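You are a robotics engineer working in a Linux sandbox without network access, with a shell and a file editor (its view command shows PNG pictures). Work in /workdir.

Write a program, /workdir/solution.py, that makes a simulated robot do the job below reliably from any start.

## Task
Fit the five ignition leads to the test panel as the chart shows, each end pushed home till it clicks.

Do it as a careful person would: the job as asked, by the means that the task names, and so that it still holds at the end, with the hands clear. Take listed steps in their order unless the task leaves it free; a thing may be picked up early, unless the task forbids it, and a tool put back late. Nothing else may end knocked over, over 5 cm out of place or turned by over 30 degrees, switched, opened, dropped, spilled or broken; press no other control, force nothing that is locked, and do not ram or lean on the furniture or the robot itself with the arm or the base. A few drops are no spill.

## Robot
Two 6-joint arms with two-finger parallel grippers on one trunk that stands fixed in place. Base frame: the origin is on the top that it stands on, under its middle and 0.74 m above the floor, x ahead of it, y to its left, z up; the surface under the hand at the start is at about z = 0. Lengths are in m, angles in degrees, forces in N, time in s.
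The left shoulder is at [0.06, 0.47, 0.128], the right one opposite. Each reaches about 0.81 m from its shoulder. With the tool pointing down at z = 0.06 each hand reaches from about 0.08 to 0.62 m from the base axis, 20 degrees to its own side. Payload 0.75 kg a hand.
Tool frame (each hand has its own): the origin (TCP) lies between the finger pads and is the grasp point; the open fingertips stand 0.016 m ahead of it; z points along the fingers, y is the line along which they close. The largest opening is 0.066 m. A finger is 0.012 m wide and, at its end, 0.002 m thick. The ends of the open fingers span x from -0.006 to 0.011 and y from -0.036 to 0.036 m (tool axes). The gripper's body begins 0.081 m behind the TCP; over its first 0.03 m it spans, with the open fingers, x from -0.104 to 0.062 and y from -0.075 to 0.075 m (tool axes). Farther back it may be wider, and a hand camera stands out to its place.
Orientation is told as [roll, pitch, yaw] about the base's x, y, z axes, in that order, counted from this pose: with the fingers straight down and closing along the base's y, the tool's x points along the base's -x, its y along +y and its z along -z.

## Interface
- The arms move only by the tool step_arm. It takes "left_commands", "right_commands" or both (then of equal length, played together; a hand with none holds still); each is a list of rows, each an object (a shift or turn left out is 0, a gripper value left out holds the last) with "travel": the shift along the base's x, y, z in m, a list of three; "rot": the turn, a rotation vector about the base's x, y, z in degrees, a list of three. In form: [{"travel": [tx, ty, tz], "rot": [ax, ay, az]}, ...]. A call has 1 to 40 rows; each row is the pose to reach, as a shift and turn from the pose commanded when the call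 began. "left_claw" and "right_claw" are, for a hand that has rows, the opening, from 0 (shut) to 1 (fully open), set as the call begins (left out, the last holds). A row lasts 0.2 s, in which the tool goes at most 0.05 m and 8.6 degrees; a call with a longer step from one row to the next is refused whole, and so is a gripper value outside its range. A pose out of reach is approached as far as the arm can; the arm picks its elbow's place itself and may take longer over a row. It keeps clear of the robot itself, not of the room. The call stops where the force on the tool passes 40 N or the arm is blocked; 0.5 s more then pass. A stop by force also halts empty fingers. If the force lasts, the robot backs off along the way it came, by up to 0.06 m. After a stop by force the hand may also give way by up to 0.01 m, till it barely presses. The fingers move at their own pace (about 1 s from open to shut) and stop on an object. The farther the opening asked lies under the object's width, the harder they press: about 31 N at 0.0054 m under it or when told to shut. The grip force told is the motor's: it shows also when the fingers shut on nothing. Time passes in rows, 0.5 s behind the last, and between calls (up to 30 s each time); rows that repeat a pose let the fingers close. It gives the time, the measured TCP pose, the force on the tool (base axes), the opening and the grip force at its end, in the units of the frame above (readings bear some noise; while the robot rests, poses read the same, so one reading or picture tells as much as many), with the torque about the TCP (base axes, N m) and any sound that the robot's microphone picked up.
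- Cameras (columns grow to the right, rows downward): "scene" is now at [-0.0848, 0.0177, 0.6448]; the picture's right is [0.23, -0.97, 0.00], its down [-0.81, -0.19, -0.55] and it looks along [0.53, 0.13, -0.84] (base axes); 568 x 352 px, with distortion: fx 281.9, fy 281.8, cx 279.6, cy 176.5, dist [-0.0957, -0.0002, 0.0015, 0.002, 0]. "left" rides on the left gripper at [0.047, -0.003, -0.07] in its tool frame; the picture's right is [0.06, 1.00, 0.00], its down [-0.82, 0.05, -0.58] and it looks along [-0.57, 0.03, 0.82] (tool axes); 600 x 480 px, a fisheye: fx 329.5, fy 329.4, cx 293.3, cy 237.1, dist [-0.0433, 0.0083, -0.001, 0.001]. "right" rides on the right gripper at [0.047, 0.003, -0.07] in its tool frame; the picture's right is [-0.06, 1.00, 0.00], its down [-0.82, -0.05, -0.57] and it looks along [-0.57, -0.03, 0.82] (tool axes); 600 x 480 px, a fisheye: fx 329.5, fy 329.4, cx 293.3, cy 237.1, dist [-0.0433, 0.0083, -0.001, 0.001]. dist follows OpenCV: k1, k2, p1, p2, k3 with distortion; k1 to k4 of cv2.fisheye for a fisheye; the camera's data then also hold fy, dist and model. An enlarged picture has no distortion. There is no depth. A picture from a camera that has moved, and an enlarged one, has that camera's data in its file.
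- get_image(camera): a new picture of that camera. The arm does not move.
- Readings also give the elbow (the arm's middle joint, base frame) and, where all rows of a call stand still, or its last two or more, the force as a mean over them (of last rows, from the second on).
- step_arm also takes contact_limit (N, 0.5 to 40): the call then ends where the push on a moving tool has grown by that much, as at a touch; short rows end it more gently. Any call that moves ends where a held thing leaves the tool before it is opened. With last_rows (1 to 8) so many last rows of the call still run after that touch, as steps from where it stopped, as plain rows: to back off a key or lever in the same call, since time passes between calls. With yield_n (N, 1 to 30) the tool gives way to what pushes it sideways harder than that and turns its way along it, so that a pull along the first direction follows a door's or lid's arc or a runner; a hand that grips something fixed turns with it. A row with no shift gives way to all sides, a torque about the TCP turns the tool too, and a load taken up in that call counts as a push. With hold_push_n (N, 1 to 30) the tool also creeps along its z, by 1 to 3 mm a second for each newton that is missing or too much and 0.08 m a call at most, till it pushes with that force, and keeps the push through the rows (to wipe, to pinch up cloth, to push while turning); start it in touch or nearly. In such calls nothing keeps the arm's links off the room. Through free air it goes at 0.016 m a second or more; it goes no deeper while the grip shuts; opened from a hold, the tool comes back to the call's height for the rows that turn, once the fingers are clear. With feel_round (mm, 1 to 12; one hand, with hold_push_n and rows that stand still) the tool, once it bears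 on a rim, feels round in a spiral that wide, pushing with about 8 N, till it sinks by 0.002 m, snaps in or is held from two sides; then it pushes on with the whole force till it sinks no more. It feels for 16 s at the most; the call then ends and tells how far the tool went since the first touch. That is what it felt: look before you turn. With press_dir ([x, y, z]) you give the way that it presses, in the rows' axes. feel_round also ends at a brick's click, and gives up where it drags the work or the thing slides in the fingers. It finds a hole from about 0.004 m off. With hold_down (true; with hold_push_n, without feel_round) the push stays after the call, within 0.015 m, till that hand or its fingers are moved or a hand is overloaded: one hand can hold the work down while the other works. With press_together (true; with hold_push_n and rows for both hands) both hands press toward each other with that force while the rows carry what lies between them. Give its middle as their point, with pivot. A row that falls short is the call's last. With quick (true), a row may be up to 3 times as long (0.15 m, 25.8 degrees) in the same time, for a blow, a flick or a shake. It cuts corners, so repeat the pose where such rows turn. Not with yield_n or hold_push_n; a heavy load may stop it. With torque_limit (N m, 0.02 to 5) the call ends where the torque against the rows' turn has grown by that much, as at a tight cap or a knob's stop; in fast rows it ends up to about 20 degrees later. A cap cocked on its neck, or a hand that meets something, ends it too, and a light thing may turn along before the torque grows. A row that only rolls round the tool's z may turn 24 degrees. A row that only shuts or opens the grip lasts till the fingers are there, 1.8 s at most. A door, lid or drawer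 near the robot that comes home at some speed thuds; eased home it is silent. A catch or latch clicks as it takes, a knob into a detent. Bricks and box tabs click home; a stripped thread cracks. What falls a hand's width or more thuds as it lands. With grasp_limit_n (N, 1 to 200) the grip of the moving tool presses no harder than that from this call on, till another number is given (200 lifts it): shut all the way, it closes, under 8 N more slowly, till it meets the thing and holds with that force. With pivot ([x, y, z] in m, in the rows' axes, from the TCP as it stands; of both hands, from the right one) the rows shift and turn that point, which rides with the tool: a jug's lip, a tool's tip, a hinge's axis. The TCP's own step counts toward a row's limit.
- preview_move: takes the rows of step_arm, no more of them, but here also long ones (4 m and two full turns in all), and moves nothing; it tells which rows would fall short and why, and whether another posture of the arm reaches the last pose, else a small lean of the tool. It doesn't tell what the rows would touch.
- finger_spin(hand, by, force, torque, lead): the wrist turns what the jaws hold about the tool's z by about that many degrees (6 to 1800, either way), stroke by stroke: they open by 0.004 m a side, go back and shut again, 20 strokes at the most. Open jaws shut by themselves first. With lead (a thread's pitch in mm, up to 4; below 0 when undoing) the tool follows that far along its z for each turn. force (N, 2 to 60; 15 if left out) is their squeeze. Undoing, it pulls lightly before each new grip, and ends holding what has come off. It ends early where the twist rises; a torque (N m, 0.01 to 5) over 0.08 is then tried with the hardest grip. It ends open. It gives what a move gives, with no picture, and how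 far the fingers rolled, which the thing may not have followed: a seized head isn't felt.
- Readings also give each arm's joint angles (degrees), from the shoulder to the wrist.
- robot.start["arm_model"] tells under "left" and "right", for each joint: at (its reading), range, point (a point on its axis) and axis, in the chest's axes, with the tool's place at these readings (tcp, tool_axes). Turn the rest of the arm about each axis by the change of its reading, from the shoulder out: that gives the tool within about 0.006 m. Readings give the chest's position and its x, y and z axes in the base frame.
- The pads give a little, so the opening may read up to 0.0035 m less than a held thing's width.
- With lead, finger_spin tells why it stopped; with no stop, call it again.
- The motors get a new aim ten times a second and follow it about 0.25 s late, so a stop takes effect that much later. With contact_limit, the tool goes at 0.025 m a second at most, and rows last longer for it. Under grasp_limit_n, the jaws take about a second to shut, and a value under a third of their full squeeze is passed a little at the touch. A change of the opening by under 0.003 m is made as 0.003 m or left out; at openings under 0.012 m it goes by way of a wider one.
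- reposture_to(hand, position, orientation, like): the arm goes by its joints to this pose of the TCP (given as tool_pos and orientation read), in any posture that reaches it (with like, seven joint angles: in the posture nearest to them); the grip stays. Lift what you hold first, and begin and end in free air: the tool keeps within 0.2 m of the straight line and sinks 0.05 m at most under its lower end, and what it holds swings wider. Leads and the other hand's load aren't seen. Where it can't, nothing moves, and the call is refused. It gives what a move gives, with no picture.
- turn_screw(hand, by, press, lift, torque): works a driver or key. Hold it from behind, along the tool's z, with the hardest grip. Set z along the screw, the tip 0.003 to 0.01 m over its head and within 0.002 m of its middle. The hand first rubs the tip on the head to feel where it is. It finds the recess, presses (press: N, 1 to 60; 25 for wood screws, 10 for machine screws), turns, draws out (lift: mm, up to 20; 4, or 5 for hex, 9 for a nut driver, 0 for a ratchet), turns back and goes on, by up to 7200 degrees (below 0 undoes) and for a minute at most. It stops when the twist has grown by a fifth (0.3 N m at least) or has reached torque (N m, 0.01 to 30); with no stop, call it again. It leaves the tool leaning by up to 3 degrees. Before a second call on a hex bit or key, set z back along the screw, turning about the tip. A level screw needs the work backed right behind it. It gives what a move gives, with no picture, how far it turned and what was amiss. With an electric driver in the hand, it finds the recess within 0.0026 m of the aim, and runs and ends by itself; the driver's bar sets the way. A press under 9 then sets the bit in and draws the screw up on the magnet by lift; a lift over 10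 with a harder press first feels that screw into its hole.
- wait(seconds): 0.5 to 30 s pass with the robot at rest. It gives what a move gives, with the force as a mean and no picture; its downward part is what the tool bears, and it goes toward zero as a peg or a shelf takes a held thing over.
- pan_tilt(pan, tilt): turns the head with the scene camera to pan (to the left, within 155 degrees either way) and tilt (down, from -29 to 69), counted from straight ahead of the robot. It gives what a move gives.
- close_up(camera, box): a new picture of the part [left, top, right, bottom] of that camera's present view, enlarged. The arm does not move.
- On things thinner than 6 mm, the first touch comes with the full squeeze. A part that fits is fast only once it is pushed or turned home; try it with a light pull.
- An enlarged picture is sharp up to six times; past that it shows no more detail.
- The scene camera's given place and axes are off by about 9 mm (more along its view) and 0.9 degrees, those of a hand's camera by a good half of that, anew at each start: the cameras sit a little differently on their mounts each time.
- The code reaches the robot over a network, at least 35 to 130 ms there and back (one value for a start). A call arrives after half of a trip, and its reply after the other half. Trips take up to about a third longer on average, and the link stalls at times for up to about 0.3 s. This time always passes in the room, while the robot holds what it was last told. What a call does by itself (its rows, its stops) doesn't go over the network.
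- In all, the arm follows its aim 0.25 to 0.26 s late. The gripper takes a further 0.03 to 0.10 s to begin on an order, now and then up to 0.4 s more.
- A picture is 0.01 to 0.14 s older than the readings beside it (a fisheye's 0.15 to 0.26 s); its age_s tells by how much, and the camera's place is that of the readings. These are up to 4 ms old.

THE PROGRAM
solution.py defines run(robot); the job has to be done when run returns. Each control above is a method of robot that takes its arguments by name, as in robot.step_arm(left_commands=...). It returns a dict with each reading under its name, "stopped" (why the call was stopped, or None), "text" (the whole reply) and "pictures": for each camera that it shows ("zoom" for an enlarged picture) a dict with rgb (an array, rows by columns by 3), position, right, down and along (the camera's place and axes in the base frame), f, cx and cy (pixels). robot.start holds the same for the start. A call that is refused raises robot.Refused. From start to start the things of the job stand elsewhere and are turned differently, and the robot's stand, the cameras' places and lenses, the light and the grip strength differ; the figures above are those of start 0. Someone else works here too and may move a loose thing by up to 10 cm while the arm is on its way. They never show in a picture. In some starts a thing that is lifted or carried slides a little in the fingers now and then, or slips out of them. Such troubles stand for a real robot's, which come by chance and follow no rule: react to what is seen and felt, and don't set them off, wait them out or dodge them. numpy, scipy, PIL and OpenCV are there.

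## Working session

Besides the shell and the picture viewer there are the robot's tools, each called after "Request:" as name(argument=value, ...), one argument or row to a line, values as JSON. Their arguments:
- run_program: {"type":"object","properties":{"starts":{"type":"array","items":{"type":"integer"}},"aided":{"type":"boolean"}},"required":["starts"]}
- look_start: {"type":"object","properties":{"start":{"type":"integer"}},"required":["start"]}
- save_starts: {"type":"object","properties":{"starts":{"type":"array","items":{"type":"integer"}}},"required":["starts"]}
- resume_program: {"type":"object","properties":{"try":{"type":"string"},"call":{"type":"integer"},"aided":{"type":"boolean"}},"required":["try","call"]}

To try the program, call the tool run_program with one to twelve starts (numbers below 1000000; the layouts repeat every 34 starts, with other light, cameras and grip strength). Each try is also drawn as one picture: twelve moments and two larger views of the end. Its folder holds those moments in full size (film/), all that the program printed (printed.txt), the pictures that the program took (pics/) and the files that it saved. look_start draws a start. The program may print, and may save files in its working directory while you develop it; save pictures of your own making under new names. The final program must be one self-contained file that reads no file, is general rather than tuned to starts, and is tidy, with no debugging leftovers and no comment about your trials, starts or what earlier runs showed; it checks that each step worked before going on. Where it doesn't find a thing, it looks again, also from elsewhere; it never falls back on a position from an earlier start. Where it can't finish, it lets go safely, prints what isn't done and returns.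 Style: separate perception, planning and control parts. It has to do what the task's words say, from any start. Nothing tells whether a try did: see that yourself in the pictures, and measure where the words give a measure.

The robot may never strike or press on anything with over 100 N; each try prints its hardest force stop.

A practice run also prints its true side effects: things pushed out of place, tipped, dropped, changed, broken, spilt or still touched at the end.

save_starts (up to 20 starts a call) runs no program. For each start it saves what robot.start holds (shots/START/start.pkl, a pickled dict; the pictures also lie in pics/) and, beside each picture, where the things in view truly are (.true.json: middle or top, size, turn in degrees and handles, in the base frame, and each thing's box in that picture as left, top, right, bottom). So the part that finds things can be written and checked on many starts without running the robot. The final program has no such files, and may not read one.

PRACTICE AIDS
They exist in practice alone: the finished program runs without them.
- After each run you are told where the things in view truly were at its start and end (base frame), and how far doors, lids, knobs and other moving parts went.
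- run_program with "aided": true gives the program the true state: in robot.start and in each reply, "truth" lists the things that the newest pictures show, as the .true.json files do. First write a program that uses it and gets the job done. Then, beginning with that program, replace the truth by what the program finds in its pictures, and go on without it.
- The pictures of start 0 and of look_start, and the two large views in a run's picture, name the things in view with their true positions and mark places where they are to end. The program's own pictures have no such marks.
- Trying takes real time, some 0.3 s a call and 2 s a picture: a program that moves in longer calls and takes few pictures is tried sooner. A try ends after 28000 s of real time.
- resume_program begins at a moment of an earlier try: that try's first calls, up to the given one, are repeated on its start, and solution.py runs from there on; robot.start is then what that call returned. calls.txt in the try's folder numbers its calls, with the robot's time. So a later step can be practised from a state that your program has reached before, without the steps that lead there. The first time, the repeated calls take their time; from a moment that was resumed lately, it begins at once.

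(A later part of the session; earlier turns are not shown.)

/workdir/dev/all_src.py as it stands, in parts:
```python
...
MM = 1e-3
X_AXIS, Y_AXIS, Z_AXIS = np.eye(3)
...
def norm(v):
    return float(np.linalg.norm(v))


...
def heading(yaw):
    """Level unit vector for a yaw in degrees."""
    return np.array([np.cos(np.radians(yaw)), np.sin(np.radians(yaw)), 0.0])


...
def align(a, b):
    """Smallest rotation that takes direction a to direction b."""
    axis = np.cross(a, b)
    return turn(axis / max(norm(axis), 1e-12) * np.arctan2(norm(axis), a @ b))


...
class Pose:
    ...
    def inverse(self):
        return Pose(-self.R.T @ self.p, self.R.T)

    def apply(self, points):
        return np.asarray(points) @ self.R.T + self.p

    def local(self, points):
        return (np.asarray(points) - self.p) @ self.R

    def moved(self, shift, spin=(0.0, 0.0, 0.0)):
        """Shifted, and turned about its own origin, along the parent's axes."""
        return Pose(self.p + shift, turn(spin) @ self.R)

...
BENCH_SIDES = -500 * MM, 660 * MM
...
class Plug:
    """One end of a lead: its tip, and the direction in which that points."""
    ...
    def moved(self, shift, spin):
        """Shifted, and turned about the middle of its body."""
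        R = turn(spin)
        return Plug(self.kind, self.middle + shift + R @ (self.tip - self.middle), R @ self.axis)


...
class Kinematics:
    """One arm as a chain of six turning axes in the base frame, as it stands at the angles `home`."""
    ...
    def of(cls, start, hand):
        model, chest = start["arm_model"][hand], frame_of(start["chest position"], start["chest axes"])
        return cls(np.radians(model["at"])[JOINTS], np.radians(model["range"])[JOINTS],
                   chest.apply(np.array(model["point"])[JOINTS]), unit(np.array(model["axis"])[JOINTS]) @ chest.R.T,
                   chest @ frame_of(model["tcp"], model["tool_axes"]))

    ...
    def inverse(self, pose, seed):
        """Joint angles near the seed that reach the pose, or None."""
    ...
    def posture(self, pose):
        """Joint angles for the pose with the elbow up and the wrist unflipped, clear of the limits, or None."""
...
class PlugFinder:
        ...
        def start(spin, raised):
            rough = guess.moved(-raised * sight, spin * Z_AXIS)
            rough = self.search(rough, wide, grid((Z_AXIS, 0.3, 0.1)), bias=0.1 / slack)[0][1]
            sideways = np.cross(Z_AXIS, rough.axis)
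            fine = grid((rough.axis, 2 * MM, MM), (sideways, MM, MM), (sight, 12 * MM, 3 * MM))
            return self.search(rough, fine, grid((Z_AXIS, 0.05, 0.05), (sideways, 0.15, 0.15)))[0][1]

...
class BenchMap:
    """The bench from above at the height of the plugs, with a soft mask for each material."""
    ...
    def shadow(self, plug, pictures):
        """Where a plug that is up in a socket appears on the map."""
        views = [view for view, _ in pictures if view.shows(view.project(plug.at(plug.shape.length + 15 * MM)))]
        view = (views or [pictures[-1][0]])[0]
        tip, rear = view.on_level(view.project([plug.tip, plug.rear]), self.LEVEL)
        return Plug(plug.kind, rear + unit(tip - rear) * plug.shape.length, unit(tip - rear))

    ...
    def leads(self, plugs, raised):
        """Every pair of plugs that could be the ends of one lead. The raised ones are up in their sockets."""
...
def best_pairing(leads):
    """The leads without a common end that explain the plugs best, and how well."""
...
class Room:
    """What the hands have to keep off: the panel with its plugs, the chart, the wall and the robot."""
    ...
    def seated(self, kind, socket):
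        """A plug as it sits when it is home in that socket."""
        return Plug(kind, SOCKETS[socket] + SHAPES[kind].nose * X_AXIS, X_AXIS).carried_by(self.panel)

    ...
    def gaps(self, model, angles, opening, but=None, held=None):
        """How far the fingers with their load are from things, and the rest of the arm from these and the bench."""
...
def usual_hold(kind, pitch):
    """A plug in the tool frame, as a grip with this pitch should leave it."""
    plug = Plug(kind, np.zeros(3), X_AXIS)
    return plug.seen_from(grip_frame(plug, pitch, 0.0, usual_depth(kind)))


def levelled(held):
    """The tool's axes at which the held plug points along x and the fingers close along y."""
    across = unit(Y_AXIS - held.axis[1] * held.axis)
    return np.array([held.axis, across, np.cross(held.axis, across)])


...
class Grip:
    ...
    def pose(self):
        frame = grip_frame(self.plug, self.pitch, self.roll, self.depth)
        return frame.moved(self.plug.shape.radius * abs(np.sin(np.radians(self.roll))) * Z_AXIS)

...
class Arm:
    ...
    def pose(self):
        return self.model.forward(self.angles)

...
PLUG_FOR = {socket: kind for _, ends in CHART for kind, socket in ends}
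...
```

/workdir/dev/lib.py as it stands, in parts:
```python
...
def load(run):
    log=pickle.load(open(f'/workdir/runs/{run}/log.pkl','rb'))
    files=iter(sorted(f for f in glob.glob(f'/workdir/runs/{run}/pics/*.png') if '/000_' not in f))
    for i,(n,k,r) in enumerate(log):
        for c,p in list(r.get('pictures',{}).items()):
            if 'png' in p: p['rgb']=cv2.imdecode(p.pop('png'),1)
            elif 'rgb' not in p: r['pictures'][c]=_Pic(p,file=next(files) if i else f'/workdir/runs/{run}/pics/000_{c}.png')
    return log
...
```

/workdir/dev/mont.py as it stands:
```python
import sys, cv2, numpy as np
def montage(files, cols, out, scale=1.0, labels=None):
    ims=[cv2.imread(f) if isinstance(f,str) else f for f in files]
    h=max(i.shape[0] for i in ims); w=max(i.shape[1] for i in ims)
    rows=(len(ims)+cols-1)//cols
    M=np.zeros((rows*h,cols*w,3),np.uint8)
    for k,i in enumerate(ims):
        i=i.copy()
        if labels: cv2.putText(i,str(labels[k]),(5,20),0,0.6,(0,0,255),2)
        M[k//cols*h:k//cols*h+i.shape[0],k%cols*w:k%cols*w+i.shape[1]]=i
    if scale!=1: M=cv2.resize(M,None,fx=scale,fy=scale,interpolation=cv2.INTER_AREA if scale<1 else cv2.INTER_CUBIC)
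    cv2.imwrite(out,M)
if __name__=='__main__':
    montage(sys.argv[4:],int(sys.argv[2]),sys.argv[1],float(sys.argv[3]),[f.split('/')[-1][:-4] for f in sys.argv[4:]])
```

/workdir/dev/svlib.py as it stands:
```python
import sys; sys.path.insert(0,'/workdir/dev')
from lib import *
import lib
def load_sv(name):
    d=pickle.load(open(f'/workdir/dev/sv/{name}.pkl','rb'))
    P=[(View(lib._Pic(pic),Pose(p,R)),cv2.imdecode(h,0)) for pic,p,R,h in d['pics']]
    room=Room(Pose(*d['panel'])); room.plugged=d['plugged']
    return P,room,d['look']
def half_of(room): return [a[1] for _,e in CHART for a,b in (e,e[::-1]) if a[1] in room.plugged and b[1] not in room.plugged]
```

```bash
cd /workdir && cat dev/lib.py | head -70; cat src/bb_kinematics.py; cat dev/ed.py
```

```text
import sys,pickle,glob,os,json
sys.path.insert(0,'/workdir/dev')
exec(compile(''.join(open(f).read() for f in sorted(glob.glob('/workdir/src/[a-y]*.py'))),'/workdir/dev/all_src.py','exec'))
open('/workdir/dev/all_src.py','w').write(''.join(open(f).read() for f in sorted(glob.glob('/workdir/src/[a-y]*.py'))))
from mont import montage
np.set_printoptions(precision=2,suppress=True,linewidth=200)
def tool(r,h): return Pose(np.array(r[h+'_tool_pos']),Rotation.from_euler('xyz',r[h+'_orientation'],degrees=True).as_matrix()@TOOL_DOWN)
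def dots(im,px,col=(0,255,0),r=0.9):
    for q in np.asarray(px).reshape(-1,2):
        if np.all(np.abs(q)<5000): cv2.circle(im,tuple(int(a) for a in q*16),int(r*16),col,-1,cv2.LINE_AA,4)
class _Pic(dict):
    def __missing__(s,k):
        if k=='rgb': return np.ascontiguousarray(cv2.imread(s['file'])[:,:,::-1])
        raise KeyError(k)
def load(run):
    log=pickle.load(open(f'/workdir/runs/{run}/log.pkl','rb'))
    files=iter(sorted(f for f in glob.glob(f'/workdir/runs/{run}/pics/*.png') if '/000_' not in f))
    for i,(n,k,r) in enumerate(log):
        for c,p in list(r.get('pictures',{}).items()):
            if 'png' in p: p['rgb']=cv2.imdecode(p.pop('png'),1)
            elif 'rgb' not in p: r['pictures'][c]=_Pic(p,file=next(files) if i else f'/workdir/runs/{run}/pics/000_{c}.png')
    return log
class Done(BaseException): pass
class Replay:
    class Refused(Exception): pass
    def __init__(s,run,stop=None): s.log=load(run); s.start=s.log[0][2]; s.i=0; s.stop=stop or len(s.log)-1
    def __getattr__(s,name):
        def f(**k):
            if s.i>=s.stop: raise Done()
            s.i+=1; n,kk,r=s.log[s.i]
            if n!=name: print('DIVERGED at',s.i,n,name); raise Done()
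            return r
        return f
def show_plug(view,hidden,*plugs):
    im=view.rgb[:,:,::-1].copy()
    for p,c in zip(plugs,((0,0,255),(0,255,0),(255,255,0))):
        if p is not None: dots(im,view.project(Silhouette(view,p,hidden).points),c,0.7)
    return im
def view_of(r): return View(list(r['pictures'].values())[0])
# ======================================================================================
# The arm's model
# ======================================================================================

JOINTS = [0, 1, 3, 4, 5, 6]
SIDES = {"left": 1, "right": -1}
ORIGIN = Pose(np.zeros(3), np.eye(3))


def frame_of(position, axes):
    return Pose(np.array(position, float), Rotation.from_matrix(np.transpose(axes)).as_matrix())


@dataclass(frozen=True, eq=False)
class Kinematics:
    """One arm as a chain of six turning axes in the base frame, as it stands at the angles `home`."""
    home: np.ndarray
    limits: np.ndarray
    points: np.ndarray
    axes: np.ndarray
    tool: Pose

    @classmethod
    def of(cls, start, hand):
        model, chest = start["arm_model"][hand], frame_of(start["chest position"], start["chest axes"])
        return cls(np.radians(model["at"])[JOINTS], np.radians(model["range"])[JOINTS],
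                   chest.apply(np.array(model["point"])[JOINTS]), unit(np.array(model["axis"])[JOINTS]) @ chest.R.T,
                   chest @ frame_of(model["tcp"], model["tool_axes"]))

    def corrected(self, base, offsets, tool):
        """The same arm on a displaced base, with offsets in its joints and a displaced tool."""
        return Kinematics(self.home - offsets, self.limits, base.apply(self.points), self.axes @ base.R.T,
                          base @ self.tool @ tool)

    def chain(self, angles):
        """The tool's pose, and a point on each axis with its direction."""
        R, p = np.eye(3), np.zeros(3)
        points, axes = np.empty((6, 3)), np.empty((6, 3))
        for j in range(6):
            points[j], axes[j] = R @ self.points[j] + p, R @ self.axes[j]
            R = R @ turn(self.axes[j] * (angles[j] - self.home[j]))
            p = points[j] - R @ self.points[j]
        return Pose(p, R) @ self.tool, points, axes

    def forward(self, angles):
        return self.chain(angles)[0]

    def inverse(self, pose, seed):
        """Joint angles near the seed that reach the pose, or None."""
        angles = np.array(seed, float)
        weights = np.array([1, 1, 1, 0.2, 0.2, 0.2])
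        for _ in range(30):
            tool, points, axes = self.chain(angles)
            miss = tool.to(pose) * weights
            if norm(miss) < 0.02 * MM:
                return angles
            J = (np.c_[np.cross(axes, tool.p - points), axes] * weights).T
            step = np.linalg.solve(J.T @ J + 1e-5 * np.eye(6), J.T @ miss)
            angles += step * min(1.0, 0.5 / np.abs(step).max())
        return None

    def posture(self, pose):
        """Joint angles for the pose with the elbow up and the wrist unflipped, clear of the limits, or None."""
        shoulder, elbow, wrist = self.points[[1, 2, 4]]
        upper, lower = norm(elbow - shoulder), norm(wrist - elbow)
        reach = pose.apply(self.tool.local(wrist)) - shoulder
        if norm(reach) > upper + lower - 8 * MM or norm(reach[:2]) < 0.1:
            return None
        azimuth = yaw_of(reach)
        angles = self.inverse(pose, np.radians([-azimuth, 0, 80, 0, 80, wrap(yaw_of(pose.R[:, 1]) - 90 - azimuth)]))
        if angles is None:
            return None
        angles = np.radians(wrap(np.degrees(angles)))
        inside = np.all(np.abs(angles - self.limits.mean(1)) < np.ptp(self.limits, axis=1) / 2 - 0.08)
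        return angles if inside and angles[2] > 0.4 and angles[4] > 0.2 and abs(angles[3]) < 1.9 else None
def sub(path,old,new):
    s=open(path).read(); assert s.count(old)==1,(path,old[:60],s.count(old)); open(path,'w').write(s.replace(old,new))
def cut(path,a,b,new):
    s=open(path).read(); i=s.index(a); j=s.index(b,i+1) if b else len(s); open(path,'w').write(s[:i]+new+s[j:])
```

```bash
cd /workdir/dev && cat > r1.py <<'E'
from lib import *
st=pickle.load(open('/workdir/shots/0/start.pkl','rb'))
m=Kinematics.of(st,'left')
for px,py in ((0.342,-0.123),(0.42,0.035)):
  room=Room(Pose(np.array([px,py,0]),np.eye(3)))
  for pitch in (20,0):
    held=usual_hold('orange',pitch)
    print(px,py,pitch)
    for x in range(200,-200,-40):
        row=''
        for y in range(280,661,30):
            ok=''
            for yaw in (0,25,50):
                plug=Plug('orange',room.panel.apply([x*MM,y*MM,0.0075]),heading(yaw))
                R = align(X_AXIS, plug.axis) @ levelled(held); pose = Pose(plug.tip - R @ held.tip, R)
                a=m.posture(pose.moved(0.06*Z_AXIS)); good=False
                if a is not None:
                    b=m.inverse(pose,a)
                    if b is not None:
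                        f,bd=room.gaps(m,b,0.03); good=f>0.02 and bd>0.005
                ok+='#' if good else '.'
            row+=ok+' '
        print(f'{x:5d}',row)
    print('     ',''.join(f'{y:<4d}' for y in range(280,661,30)))
E
python r1.py
```

```text
0.342 -0.123 20
  200 ... #.. #.. ##. ##. ### ### ### ### ### ### ### ### 
  160 ... ... ##. ### ### ### ### ### ### ### ### ### ### 
  120 ... ... #.. ### ### ### ### ### ### ### ### ### ### 
   80 ... ... #.. ### ### ### ### ### ### ### ### ### ### 
   40 ... #.. ##. ### ### ### ### ### ### ### ### ### ### 
    0 #.. ##. ##. ### ### ### ### ### ### ### ### ### ### 
  -40 ### ### ### ### ### ### ### ### ### .## .## .## ### 
  -80 ### ### ### ### ### ### ### ..# ..# ... ... ... ... 
 -120 ### ### ### ### ### .## ..# ..# ... ... ... ... ... 
 -160 ### ### ### ### ### .## ..# ... ... ... ... ... ... 
      280 310 340 370 400 430 460 490 520 550 580 610 640 
0.342 -0.123 0
  200 ... ... ... ##. ### ### ### ### ### ### ### ### ### 
  160 ... #.. #.. ### ### ### ### ### ### ### ### ### ### 
  120 ... #.. ### ### ### ### ### ### ### ### ### ### ### 
   80 ... ... ### ### ### ### ### ### ### ### ### ### ### 
   40 ... ... ### ### ### ### ### ### ### ### ### ### ### 
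    0 ... ... ### ### ### ### ### ### ### ### ### ### ### 
  -40 #.. ### ### ### ### ### ### ### ### ### ### ### ### 
  -80 ### ### ### ### ### ### ### ### ### ... .#. ... ... 
 -120 ### ### ### ### ### ### ### ..# ... ... ... ... ... 
 -160 ### ### ### ### ### .## ... ... ... ... ... ... ... 
      280 310 340 370 400 430 460 490 520 550 580 610 640 
0.42 0.035 20
  200 ... #.. #.. ##. ##. ### ### ### ### ### ### ### ### 
  160 ... ... ##. ### ### ### ### ### ### ### ### ### ### 
  120 ... ... #.. ### ### ### ### ### ### ### ### ### ### 
   80 ... ... #.. ### ### ### ### ### ### ### ### ### ### 
   40 ... #.. ##. ### ### ### ### ### ### ### ### ### ### 
    0 #.. ##. ##. ### ### ### ### ### ### ### ### ### ### 
  -40 ### ### ### ### ### ### ### ### ### ### ### ### ### 
  -80 ### ### ### ### ### ### ### ### ### ### ### ### ### 
 -120 ### ### ### ### .## .## .## ### ### ### ### ### ### 
 -160 ### .## ..# ..# ... ... ... ... ... ... ### ### ### 
      280 310 340 370 400 430 460 490 520 550 580 610 640 
0.42 0.035 0
  200 ... ... ... ##. ### ### ### ### ### ### ### ### ### 
  160 ... #.. #.. ### ### ### ### ### ### ### ### ### ### 
  120 ... #.. ### ### ### ### ### ### ### ### ### ### ### 
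   80 ... ... ### ### ### ### ### ### ### ### ### ### ### 
   40 ... ... ### ### ### ### ### ### ### ### ### ### ### 
    0 ... ... ### ### ### ### ### ### ### ### ### ### ### 
  -40 #.. ### ### ### ### ### ### ### ### ### ### ### ### 
  -80 ### ### ### ### ### ### ### ### ### ### ### ### ### 
 -120 ### ### ### ### ### ### ### ### ### ### ### ### ### 
 -160 ### ### ### #.# ... ... ... ..# ### ### ### ### ### 
      280 310 340 370 400 430 460 490 520 550 580 610 640 
```

```bash
cd /workdir/dev && mkdir -p svc && cat > svcache.py <<'E'
from svlib import *
import time
names=sorted(os.path.basename(f)[:-4] for f in glob.glob('/workdir/dev/sv/*.pkl'))
k,n=int(sys.argv[1]),int(sys.argv[2])
for name in names[k::n]:
    out=f'/workdir/dev/svc/{name}.pkl'
    if os.path.exists(out): continue
    P,room,look=load_sv(name); B=BenchMap(P)
    plugs=[p for p in B.plugs() if BENCH_SIDES[0] < room.panel.local(p.tip)[1] < BENCH_SIDES[1]]
    half=half_of(room)
    done=[s for s in room.plugged if room.plugged[s]!='grey' and s not in half][-2:] if not half else []
    raised={s:B.shadow(room.seated(room.plugged[s],s),P) for s in half+done}
    options=B.leads(plugs,list(raised.values()))
    pickle.dump(dict(plugs=plugs,raised=raised,half=half,done=done,options=options,look=look,panel=room.panel,plugged=room.plugged),open(out,'wb'))
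E
time (OMP_NUM_THREADS=1 python svcache.py 0 2 & OMP_NUM_THREADS=1 python svcache.py 1 2; wait)
```

```text
real	3m3.970s
user	4m15.026s
sys	0m5.850s
```

```bash
cd /workdir/dev && cat > sv2.py <<'E'
from svlib import *
from collections import Counter
names=sorted(os.path.basename(f)[:-4] for f in glob.glob('/workdir/dev/svc/*.pkl'))
last=None
def nm(p,panel): return f"{p.kind[0]}({panel.local(p.tip)[0]*1000:.0f},{panel.local(p.tip)[1]*1000:.0f})"
for name in names:
    d=pickle.load(open(f'svc/{name}.pkl','rb')); panel=d['panel']
    if name[:11]!=last: untouched=[]; last=name[:11]
    want=Counter(k for s,k in PLUG_FOR.items() if s not in d['plugged'])
    plugs=[p for k in want for p in [q for q in d['plugs'] if q.kind==k][:want[k]]]
    dropped=[nm(p,panel) for p in d['plugs'] if p not in plugs]
    missing=want-Counter(p.kind for p in plugs)
    if not d['half']:
        untouched=untouched*(d['look']>0)+plugs
        opts=[o for o in d['options'] if all(e in plugs for e in o.ends)]
        g,L=best_pairing(opts)
        alt=[o for o in d['options'] if o.ends[0] in plugs and (o.ends[1] in plugs or o.ends[1] in d['raised'].values())]
        g2,L2=best_pairing(alt)
        r=[round(l.cost) for l in L2 if l.ends[1] not in plugs]
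        if dropped or missing or r or any(l.cost>15 and l.ends[0].kind!='grey' for l in L): print(name[4:],'F',[round(l.cost) for l in L if l.ends[0].kind!='grey'],'drop',dropped,'miss',dict(missing),'alt',round(g2-g),r)
    else:
        end=d['raised'][d['half'][0]]
        opts=[o for o in d['options'] if o.ends[0] in plugs and o.ends[1] is end]
        mv=lambda p:min([norm(p.tip-q.tip)+norm(p.rear-q.rear) for q in untouched if q.kind==p.kind] or [1])*1000
        if len(opts)>1 or dropped or missing: print(name[4:],'   S',d['half'],d['look'],[(nm(o.ends[0],panel),round(o.cost),round(mv(o.ends[0]))) for o in sorted(opts,key=lambda o:o.cost)],dropped or '',dict(missing) or '')
E
python sv2.py | sed "s/'//g; s/start//"
```

```text
35_066    S [2] 0 [(o(-12,264), 18, 16), (o(-66,498), 28, 0), (o(156,455), 28, 1), (o(112,-150), 28, 2)]  
35_284    S [1] 0 [(o(-48,341), 21, 345), (o(-67,497), 28, 0)]  
36_031 F [9, 8, 12] drop [o(-70,336), o(-59,337)] miss {boot: 1, grey: 1} alt 0 []
36_058    S [2] 0 [(o(-9,318), 28, 3), (o(109,305), 28, 0), (o(159,-198), 28, 0), (o(-69,377), 28, 120)]  {boot: 1, grey: 1}
36_062    S [2] 1 [(o(-68,381), 3, 123), (o(-8,318), 4, 1), (o(109,305), 28, 0), (o(159,-198), 28, 0)]  {boot: 1, grey: 1}
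36_067    S [2] 2 [(o(-69,375), 10, 120), (o(-9,318), 11, 2), (o(110,305), 28, 1), (o(159,-199), 28, 1)]  {boot: 1, grey: 1}
36_096 F [17, 13] drop [] miss {boot: 1, grey: 1} alt 3 [28]
36_121    S [green] 0 [(b(-26,244), 28, 0), (b(-35,-134), 28, 429)]  {boot: 1}
36_125    S [green] 1 [(b(-35,-135), 7, 428), (b(-23,255), 28, 14)] [o(-64,305)] {boot: 1}
36_163 F [17] drop [] miss {boot: 1} alt 3 [28]
36_187    S [coil] 0 [(g(-36,-206), 7, 92)]  {boot: 1}
36_213 F [14] drop [] miss {boot: 1} alt 3 [28]
36_240    S [1] 0 [(o(110,306), 10, 1), (o(-14,322), 28, 30)] [o(-53,309)] {boot: 1}
36_266 F [] drop [] miss {boot: 1} alt 17 [14]
36_285 F [28] drop [o(-177,66)] miss {} alt 27 [19, 13]
36_293 F [28] drop [o(-177,61), o(-180,62)] miss {} alt 26 [20, 13]
36_303 F [28] drop [] miss {} alt 22 [21, 17]
39_061    S [2] 0 [(o(-36,291), 6, 92), (o(132,429), 28, 0), (o(45,518), 28, 1)]  
39_231    S [1] 0 [(o(-46,367), 6, 365), (o(43,436), 28, 134)]  
39_268 F [3] drop [o(-59,141)] miss {} alt 0 []
39_349 F [4] drop [o(-56,141)] miss {} alt 0 []
40_031 F [2, 3, 2, 4] drop [b(126,345)] miss {} alt 0 []
40_057    S [2] 0 [(o(-76,328), 4, 23), (o(140,401), 28, 1), (o(85,329), 28, 1)] [b(129,349)] 
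40_086 F [2, 2, 3] drop [b(130,350)] miss {} alt 0 []
40_111    S [green] 0 [(b(-0,-244), 4, 276), (b(112,293), 28, 1), (b(143,359), 28, 0)] [b(129,349)] 
40_145 F [2, 3] drop [b(129,348)] miss {} alt 0 []
40_161 F [2, 3] drop [b(126,346)] miss {} alt 0 []
40_187    S [coil] 0 [(g(-101,-285), 4, 166)] [b(129,348)] 
40_215 F [2, 3] drop [b(129,349)] miss {} alt 0 []
40_243    S [1] 0 [(o(-66,396), 4, 318), (o(85,329), 28, 0)]  
42_057    S [2] 0 [(o(-74,313), 4, 116), (o(120,-212), 28, 0), (o(29,411), 28, 0), (o(92,521), 28, 1)]  
42_110    S [green] 0 [(b(-79,-219), 4, 463), (b(45,371), 28, 0)]  
42_235    S [1] 0 [(o(-68,351), 4, 233), (o(92,520), 28, 0)]  
44_033 F [5, 2, 7, 3] drop [b(-36,487)] miss {grey: 1} alt 0 []
44_065    S [2] 0 [(o(-28,283), 6, 35), (o(49,490), 28, 0), (o(142,428), 28, 0), (o(125,-240), 28, 0)] [b(37,454)] {grey: 1}
44_092 F [2, 6, 3] drop [b(36,453)] miss {grey: 1} alt 0 []
44_120    S [green] 0 [(b(-67,-214), 7, 414)] [b(37,454)] 
44_132    S [green] 0 [(b(-71,-214), 7, 418)] [b(37,454)] 
44_144    S [green] 0 [(b(-70,-214), 7, 416)] [b(-36,487)] 
44_167 F [2, 3, 9] drop [b(36,453)] miss {} alt 0 []
44_193    S [green] 0 [(b(-63,-227), 7, 130)] [b(36,453)] 
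44_223 F [2, 3] drop [b(37,454)] miss {} alt 0 []
44_249    S [coil] 0 [(g(-23,-197), 4, 72)] [b(37,454)] 
44_275 F [2, 3] drop [b(37,454)] miss {} alt 0 []
44_304    S [1] 0 [(o(-52,335), 5, 420), (o(49,490), 28, 1)]  
45_058    S [2] 0 [(o(-125,328), 4, 33), (o(145,470), 28, 0), (o(-42,404), 28, 0)]  
45_113    S [green] 0 [(b(-81,-248), 4, 514), (b(-37,359), 28, 0)]  {grey: 2}
45_224    S [1] 0 [(o(-77,363), 5, 138), (o(145,471), 28, 0)]  
46_031 F [3, 3, 2, 2] drop [o(-50,335), o(-26,338)] miss {} alt 0 []
46_059    S [2] 0 [(o(-121,314), 5, 275), (o(-48,412), 28, 1), (o(44,401), 28, 1)]  
46_125    S [4] 0 [(o(-82,-86), 7, 641), (o(-48,412), 28, 1), (o(44,401), 28, 1)]  
46_246    S [1] 0 [(o(-1,361), 5, 125), (o(-48,413), 28, 3)]  
46_273 F [] drop [] miss {boot: 1} alt 3 [28]
46_289 F [] drop [] miss {boot: 1} alt 3 [28]
46_305 F [] drop [] miss {boot: 1} alt 3 [28]
46_321 F [] drop [] miss {boot: 1} alt 3 [28]
46_337 F [] drop [] miss {boot: 1} alt 3 [28]
46_353 F [] drop [] miss {boot: 1} alt 3 [28]
46_369 F [] drop [] miss {boot: 1} alt 3 [28]
46_385 F [] drop [] miss {boot: 1} alt 3 [28]
46_414    S [yellow] 0 []  {boot: 1}
46_418    S [yellow] 1 [(b(-139,112), 28, 1000)] [o(-19,-87)] 
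46_423    S [yellow] 2 [(b(-140,174), 6, 1000)] [b(-261,549)] 
46_448 F [] drop [] miss {boot: 1} alt 3 [28]
46_464 F [] drop [] miss {boot: 1} alt 3 [28]
46_480 F [] drop [] miss {boot: 1} alt 3 [28]
48_059    S [2] 0 [(o(-17,277), 6, 191), (o(66,339), 28, 0), (o(95,-219), 28, 0), (o(-25,445), 28, 1)]  
48_113    S [green] 0 [(b(-88,-193), 9, 394), (b(-12,405), 28, 0), (b(53,300), 28, 0)]  
48_248    S [1] 0 [(o(-33,321), 5, 223), (o(-25,444), 28, 2)]  
48_299    S [3] 0 [(o(-106,288), 3, 379)] [o(-152,85)] 
49_059    S [2] 0 [(o(-32,289), 5, 56), (o(168,487), 28, 1), (o(128,-213), 28, 0), (o(25,317), 28, 0)]  
49_114    S [green] 0 [(b(-51,-230), 4, 347), (b(61,343), 28, 0)]  
49_246    S [1] 0 [(o(16,396), 4, 109), (o(23,311), 4, 10)]  
49_250    S [1] 1 [(o(16,396), 2, 110), (o(23,311), 3, 10)]  
49_255    S [1] 2 [(o(16,396), 5, 110), (o(23,311), 7, 10)]  
49_311    S [3] 0 []  {orange: 1}
49_315    S [3] 1 []  {orange: 1}
49_320    S [3] 2 []  {orange: 1}
49_325    S [3] 3 []  {orange: 1}
49_381    S [yellow] 0 []  {boot: 1}
55_033 F [3, 3, 2, 2] drop [b(145,384)] miss {} alt 0 []
55_060    S [2] 0 [(o(-34,292), 4, 114), (o(64,353), 28, 0), (o(154,435), 28, 0), (o(38,-256), 28, 0)] [b(145,384)] 
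55_087 F [3, 2, 2] drop [b(145,384)] miss {} alt 0 []
55_114    S [green] 0 [(b(-56,-215), 4, 270), (b(56,304), 28, 0)] [b(145,384)] {grey: 1}
55_147 F [3, 3] drop [b(145,384)] miss {} alt 0 []
55_163 F [3, 2] drop [b(145,384)] miss {} alt 0 []
55_188    S [coil] 0 [(g(-105,-257), 3, 167)] [b(145,384)] 
55_213 F [3, 3] drop [b(145,384)] miss {} alt 0 []
55_240    S [1] 0 [(o(-31,324), 4, 219), (o(154,435), 28, 0)] [b(144,384)] 
55_268 F [2] drop [b(145,384)] miss {} alt 0 []
59_031 F [3, 2, 28, 4] drop [o(61,359)] miss {} alt 0 []
59_060    S [2] 0 [(o(-60,322), 9, 304), (o(15,509), 28, 1), (o(160,302), 28, 41)]  
59_086 F [2, 3] drop [] miss {boot: 1} alt 3 [28]
59_115    S [green] 0 [(b(-71,-188), 28, 432)]  {boot: 1, grey: 1}
59_119    S [green] 1 [(b(-71,-188), 21, 431)]  {boot: 1, grey: 1}
59_178 F [2] drop [] miss {grey: 1, boot: 1} alt 3 [28]
59_194 F [2] drop [] miss {boot: 1} alt 3 [28]
59_221    S [coil] 0 [(g(-107,-256), 8, 183)]  {boot: 1}
59_248 F [3] drop [] miss {boot: 1} alt 3 [28]
59_276    S [1] 0 [(o(-101,369), 11, 378), (o(164,303), 19, 0)]  {boot: 1}
59_280    S [1] 1 [(o(-103,368), 3, 381), (o(164,303), 28, 1)]  {boot: 1}
59_305 F [] drop [] miss {boot: 1} alt 3 [28]
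59_377 F [17] drop [] miss {} alt 0 []
59_427 F [18] drop [] miss {} alt 0 []
```

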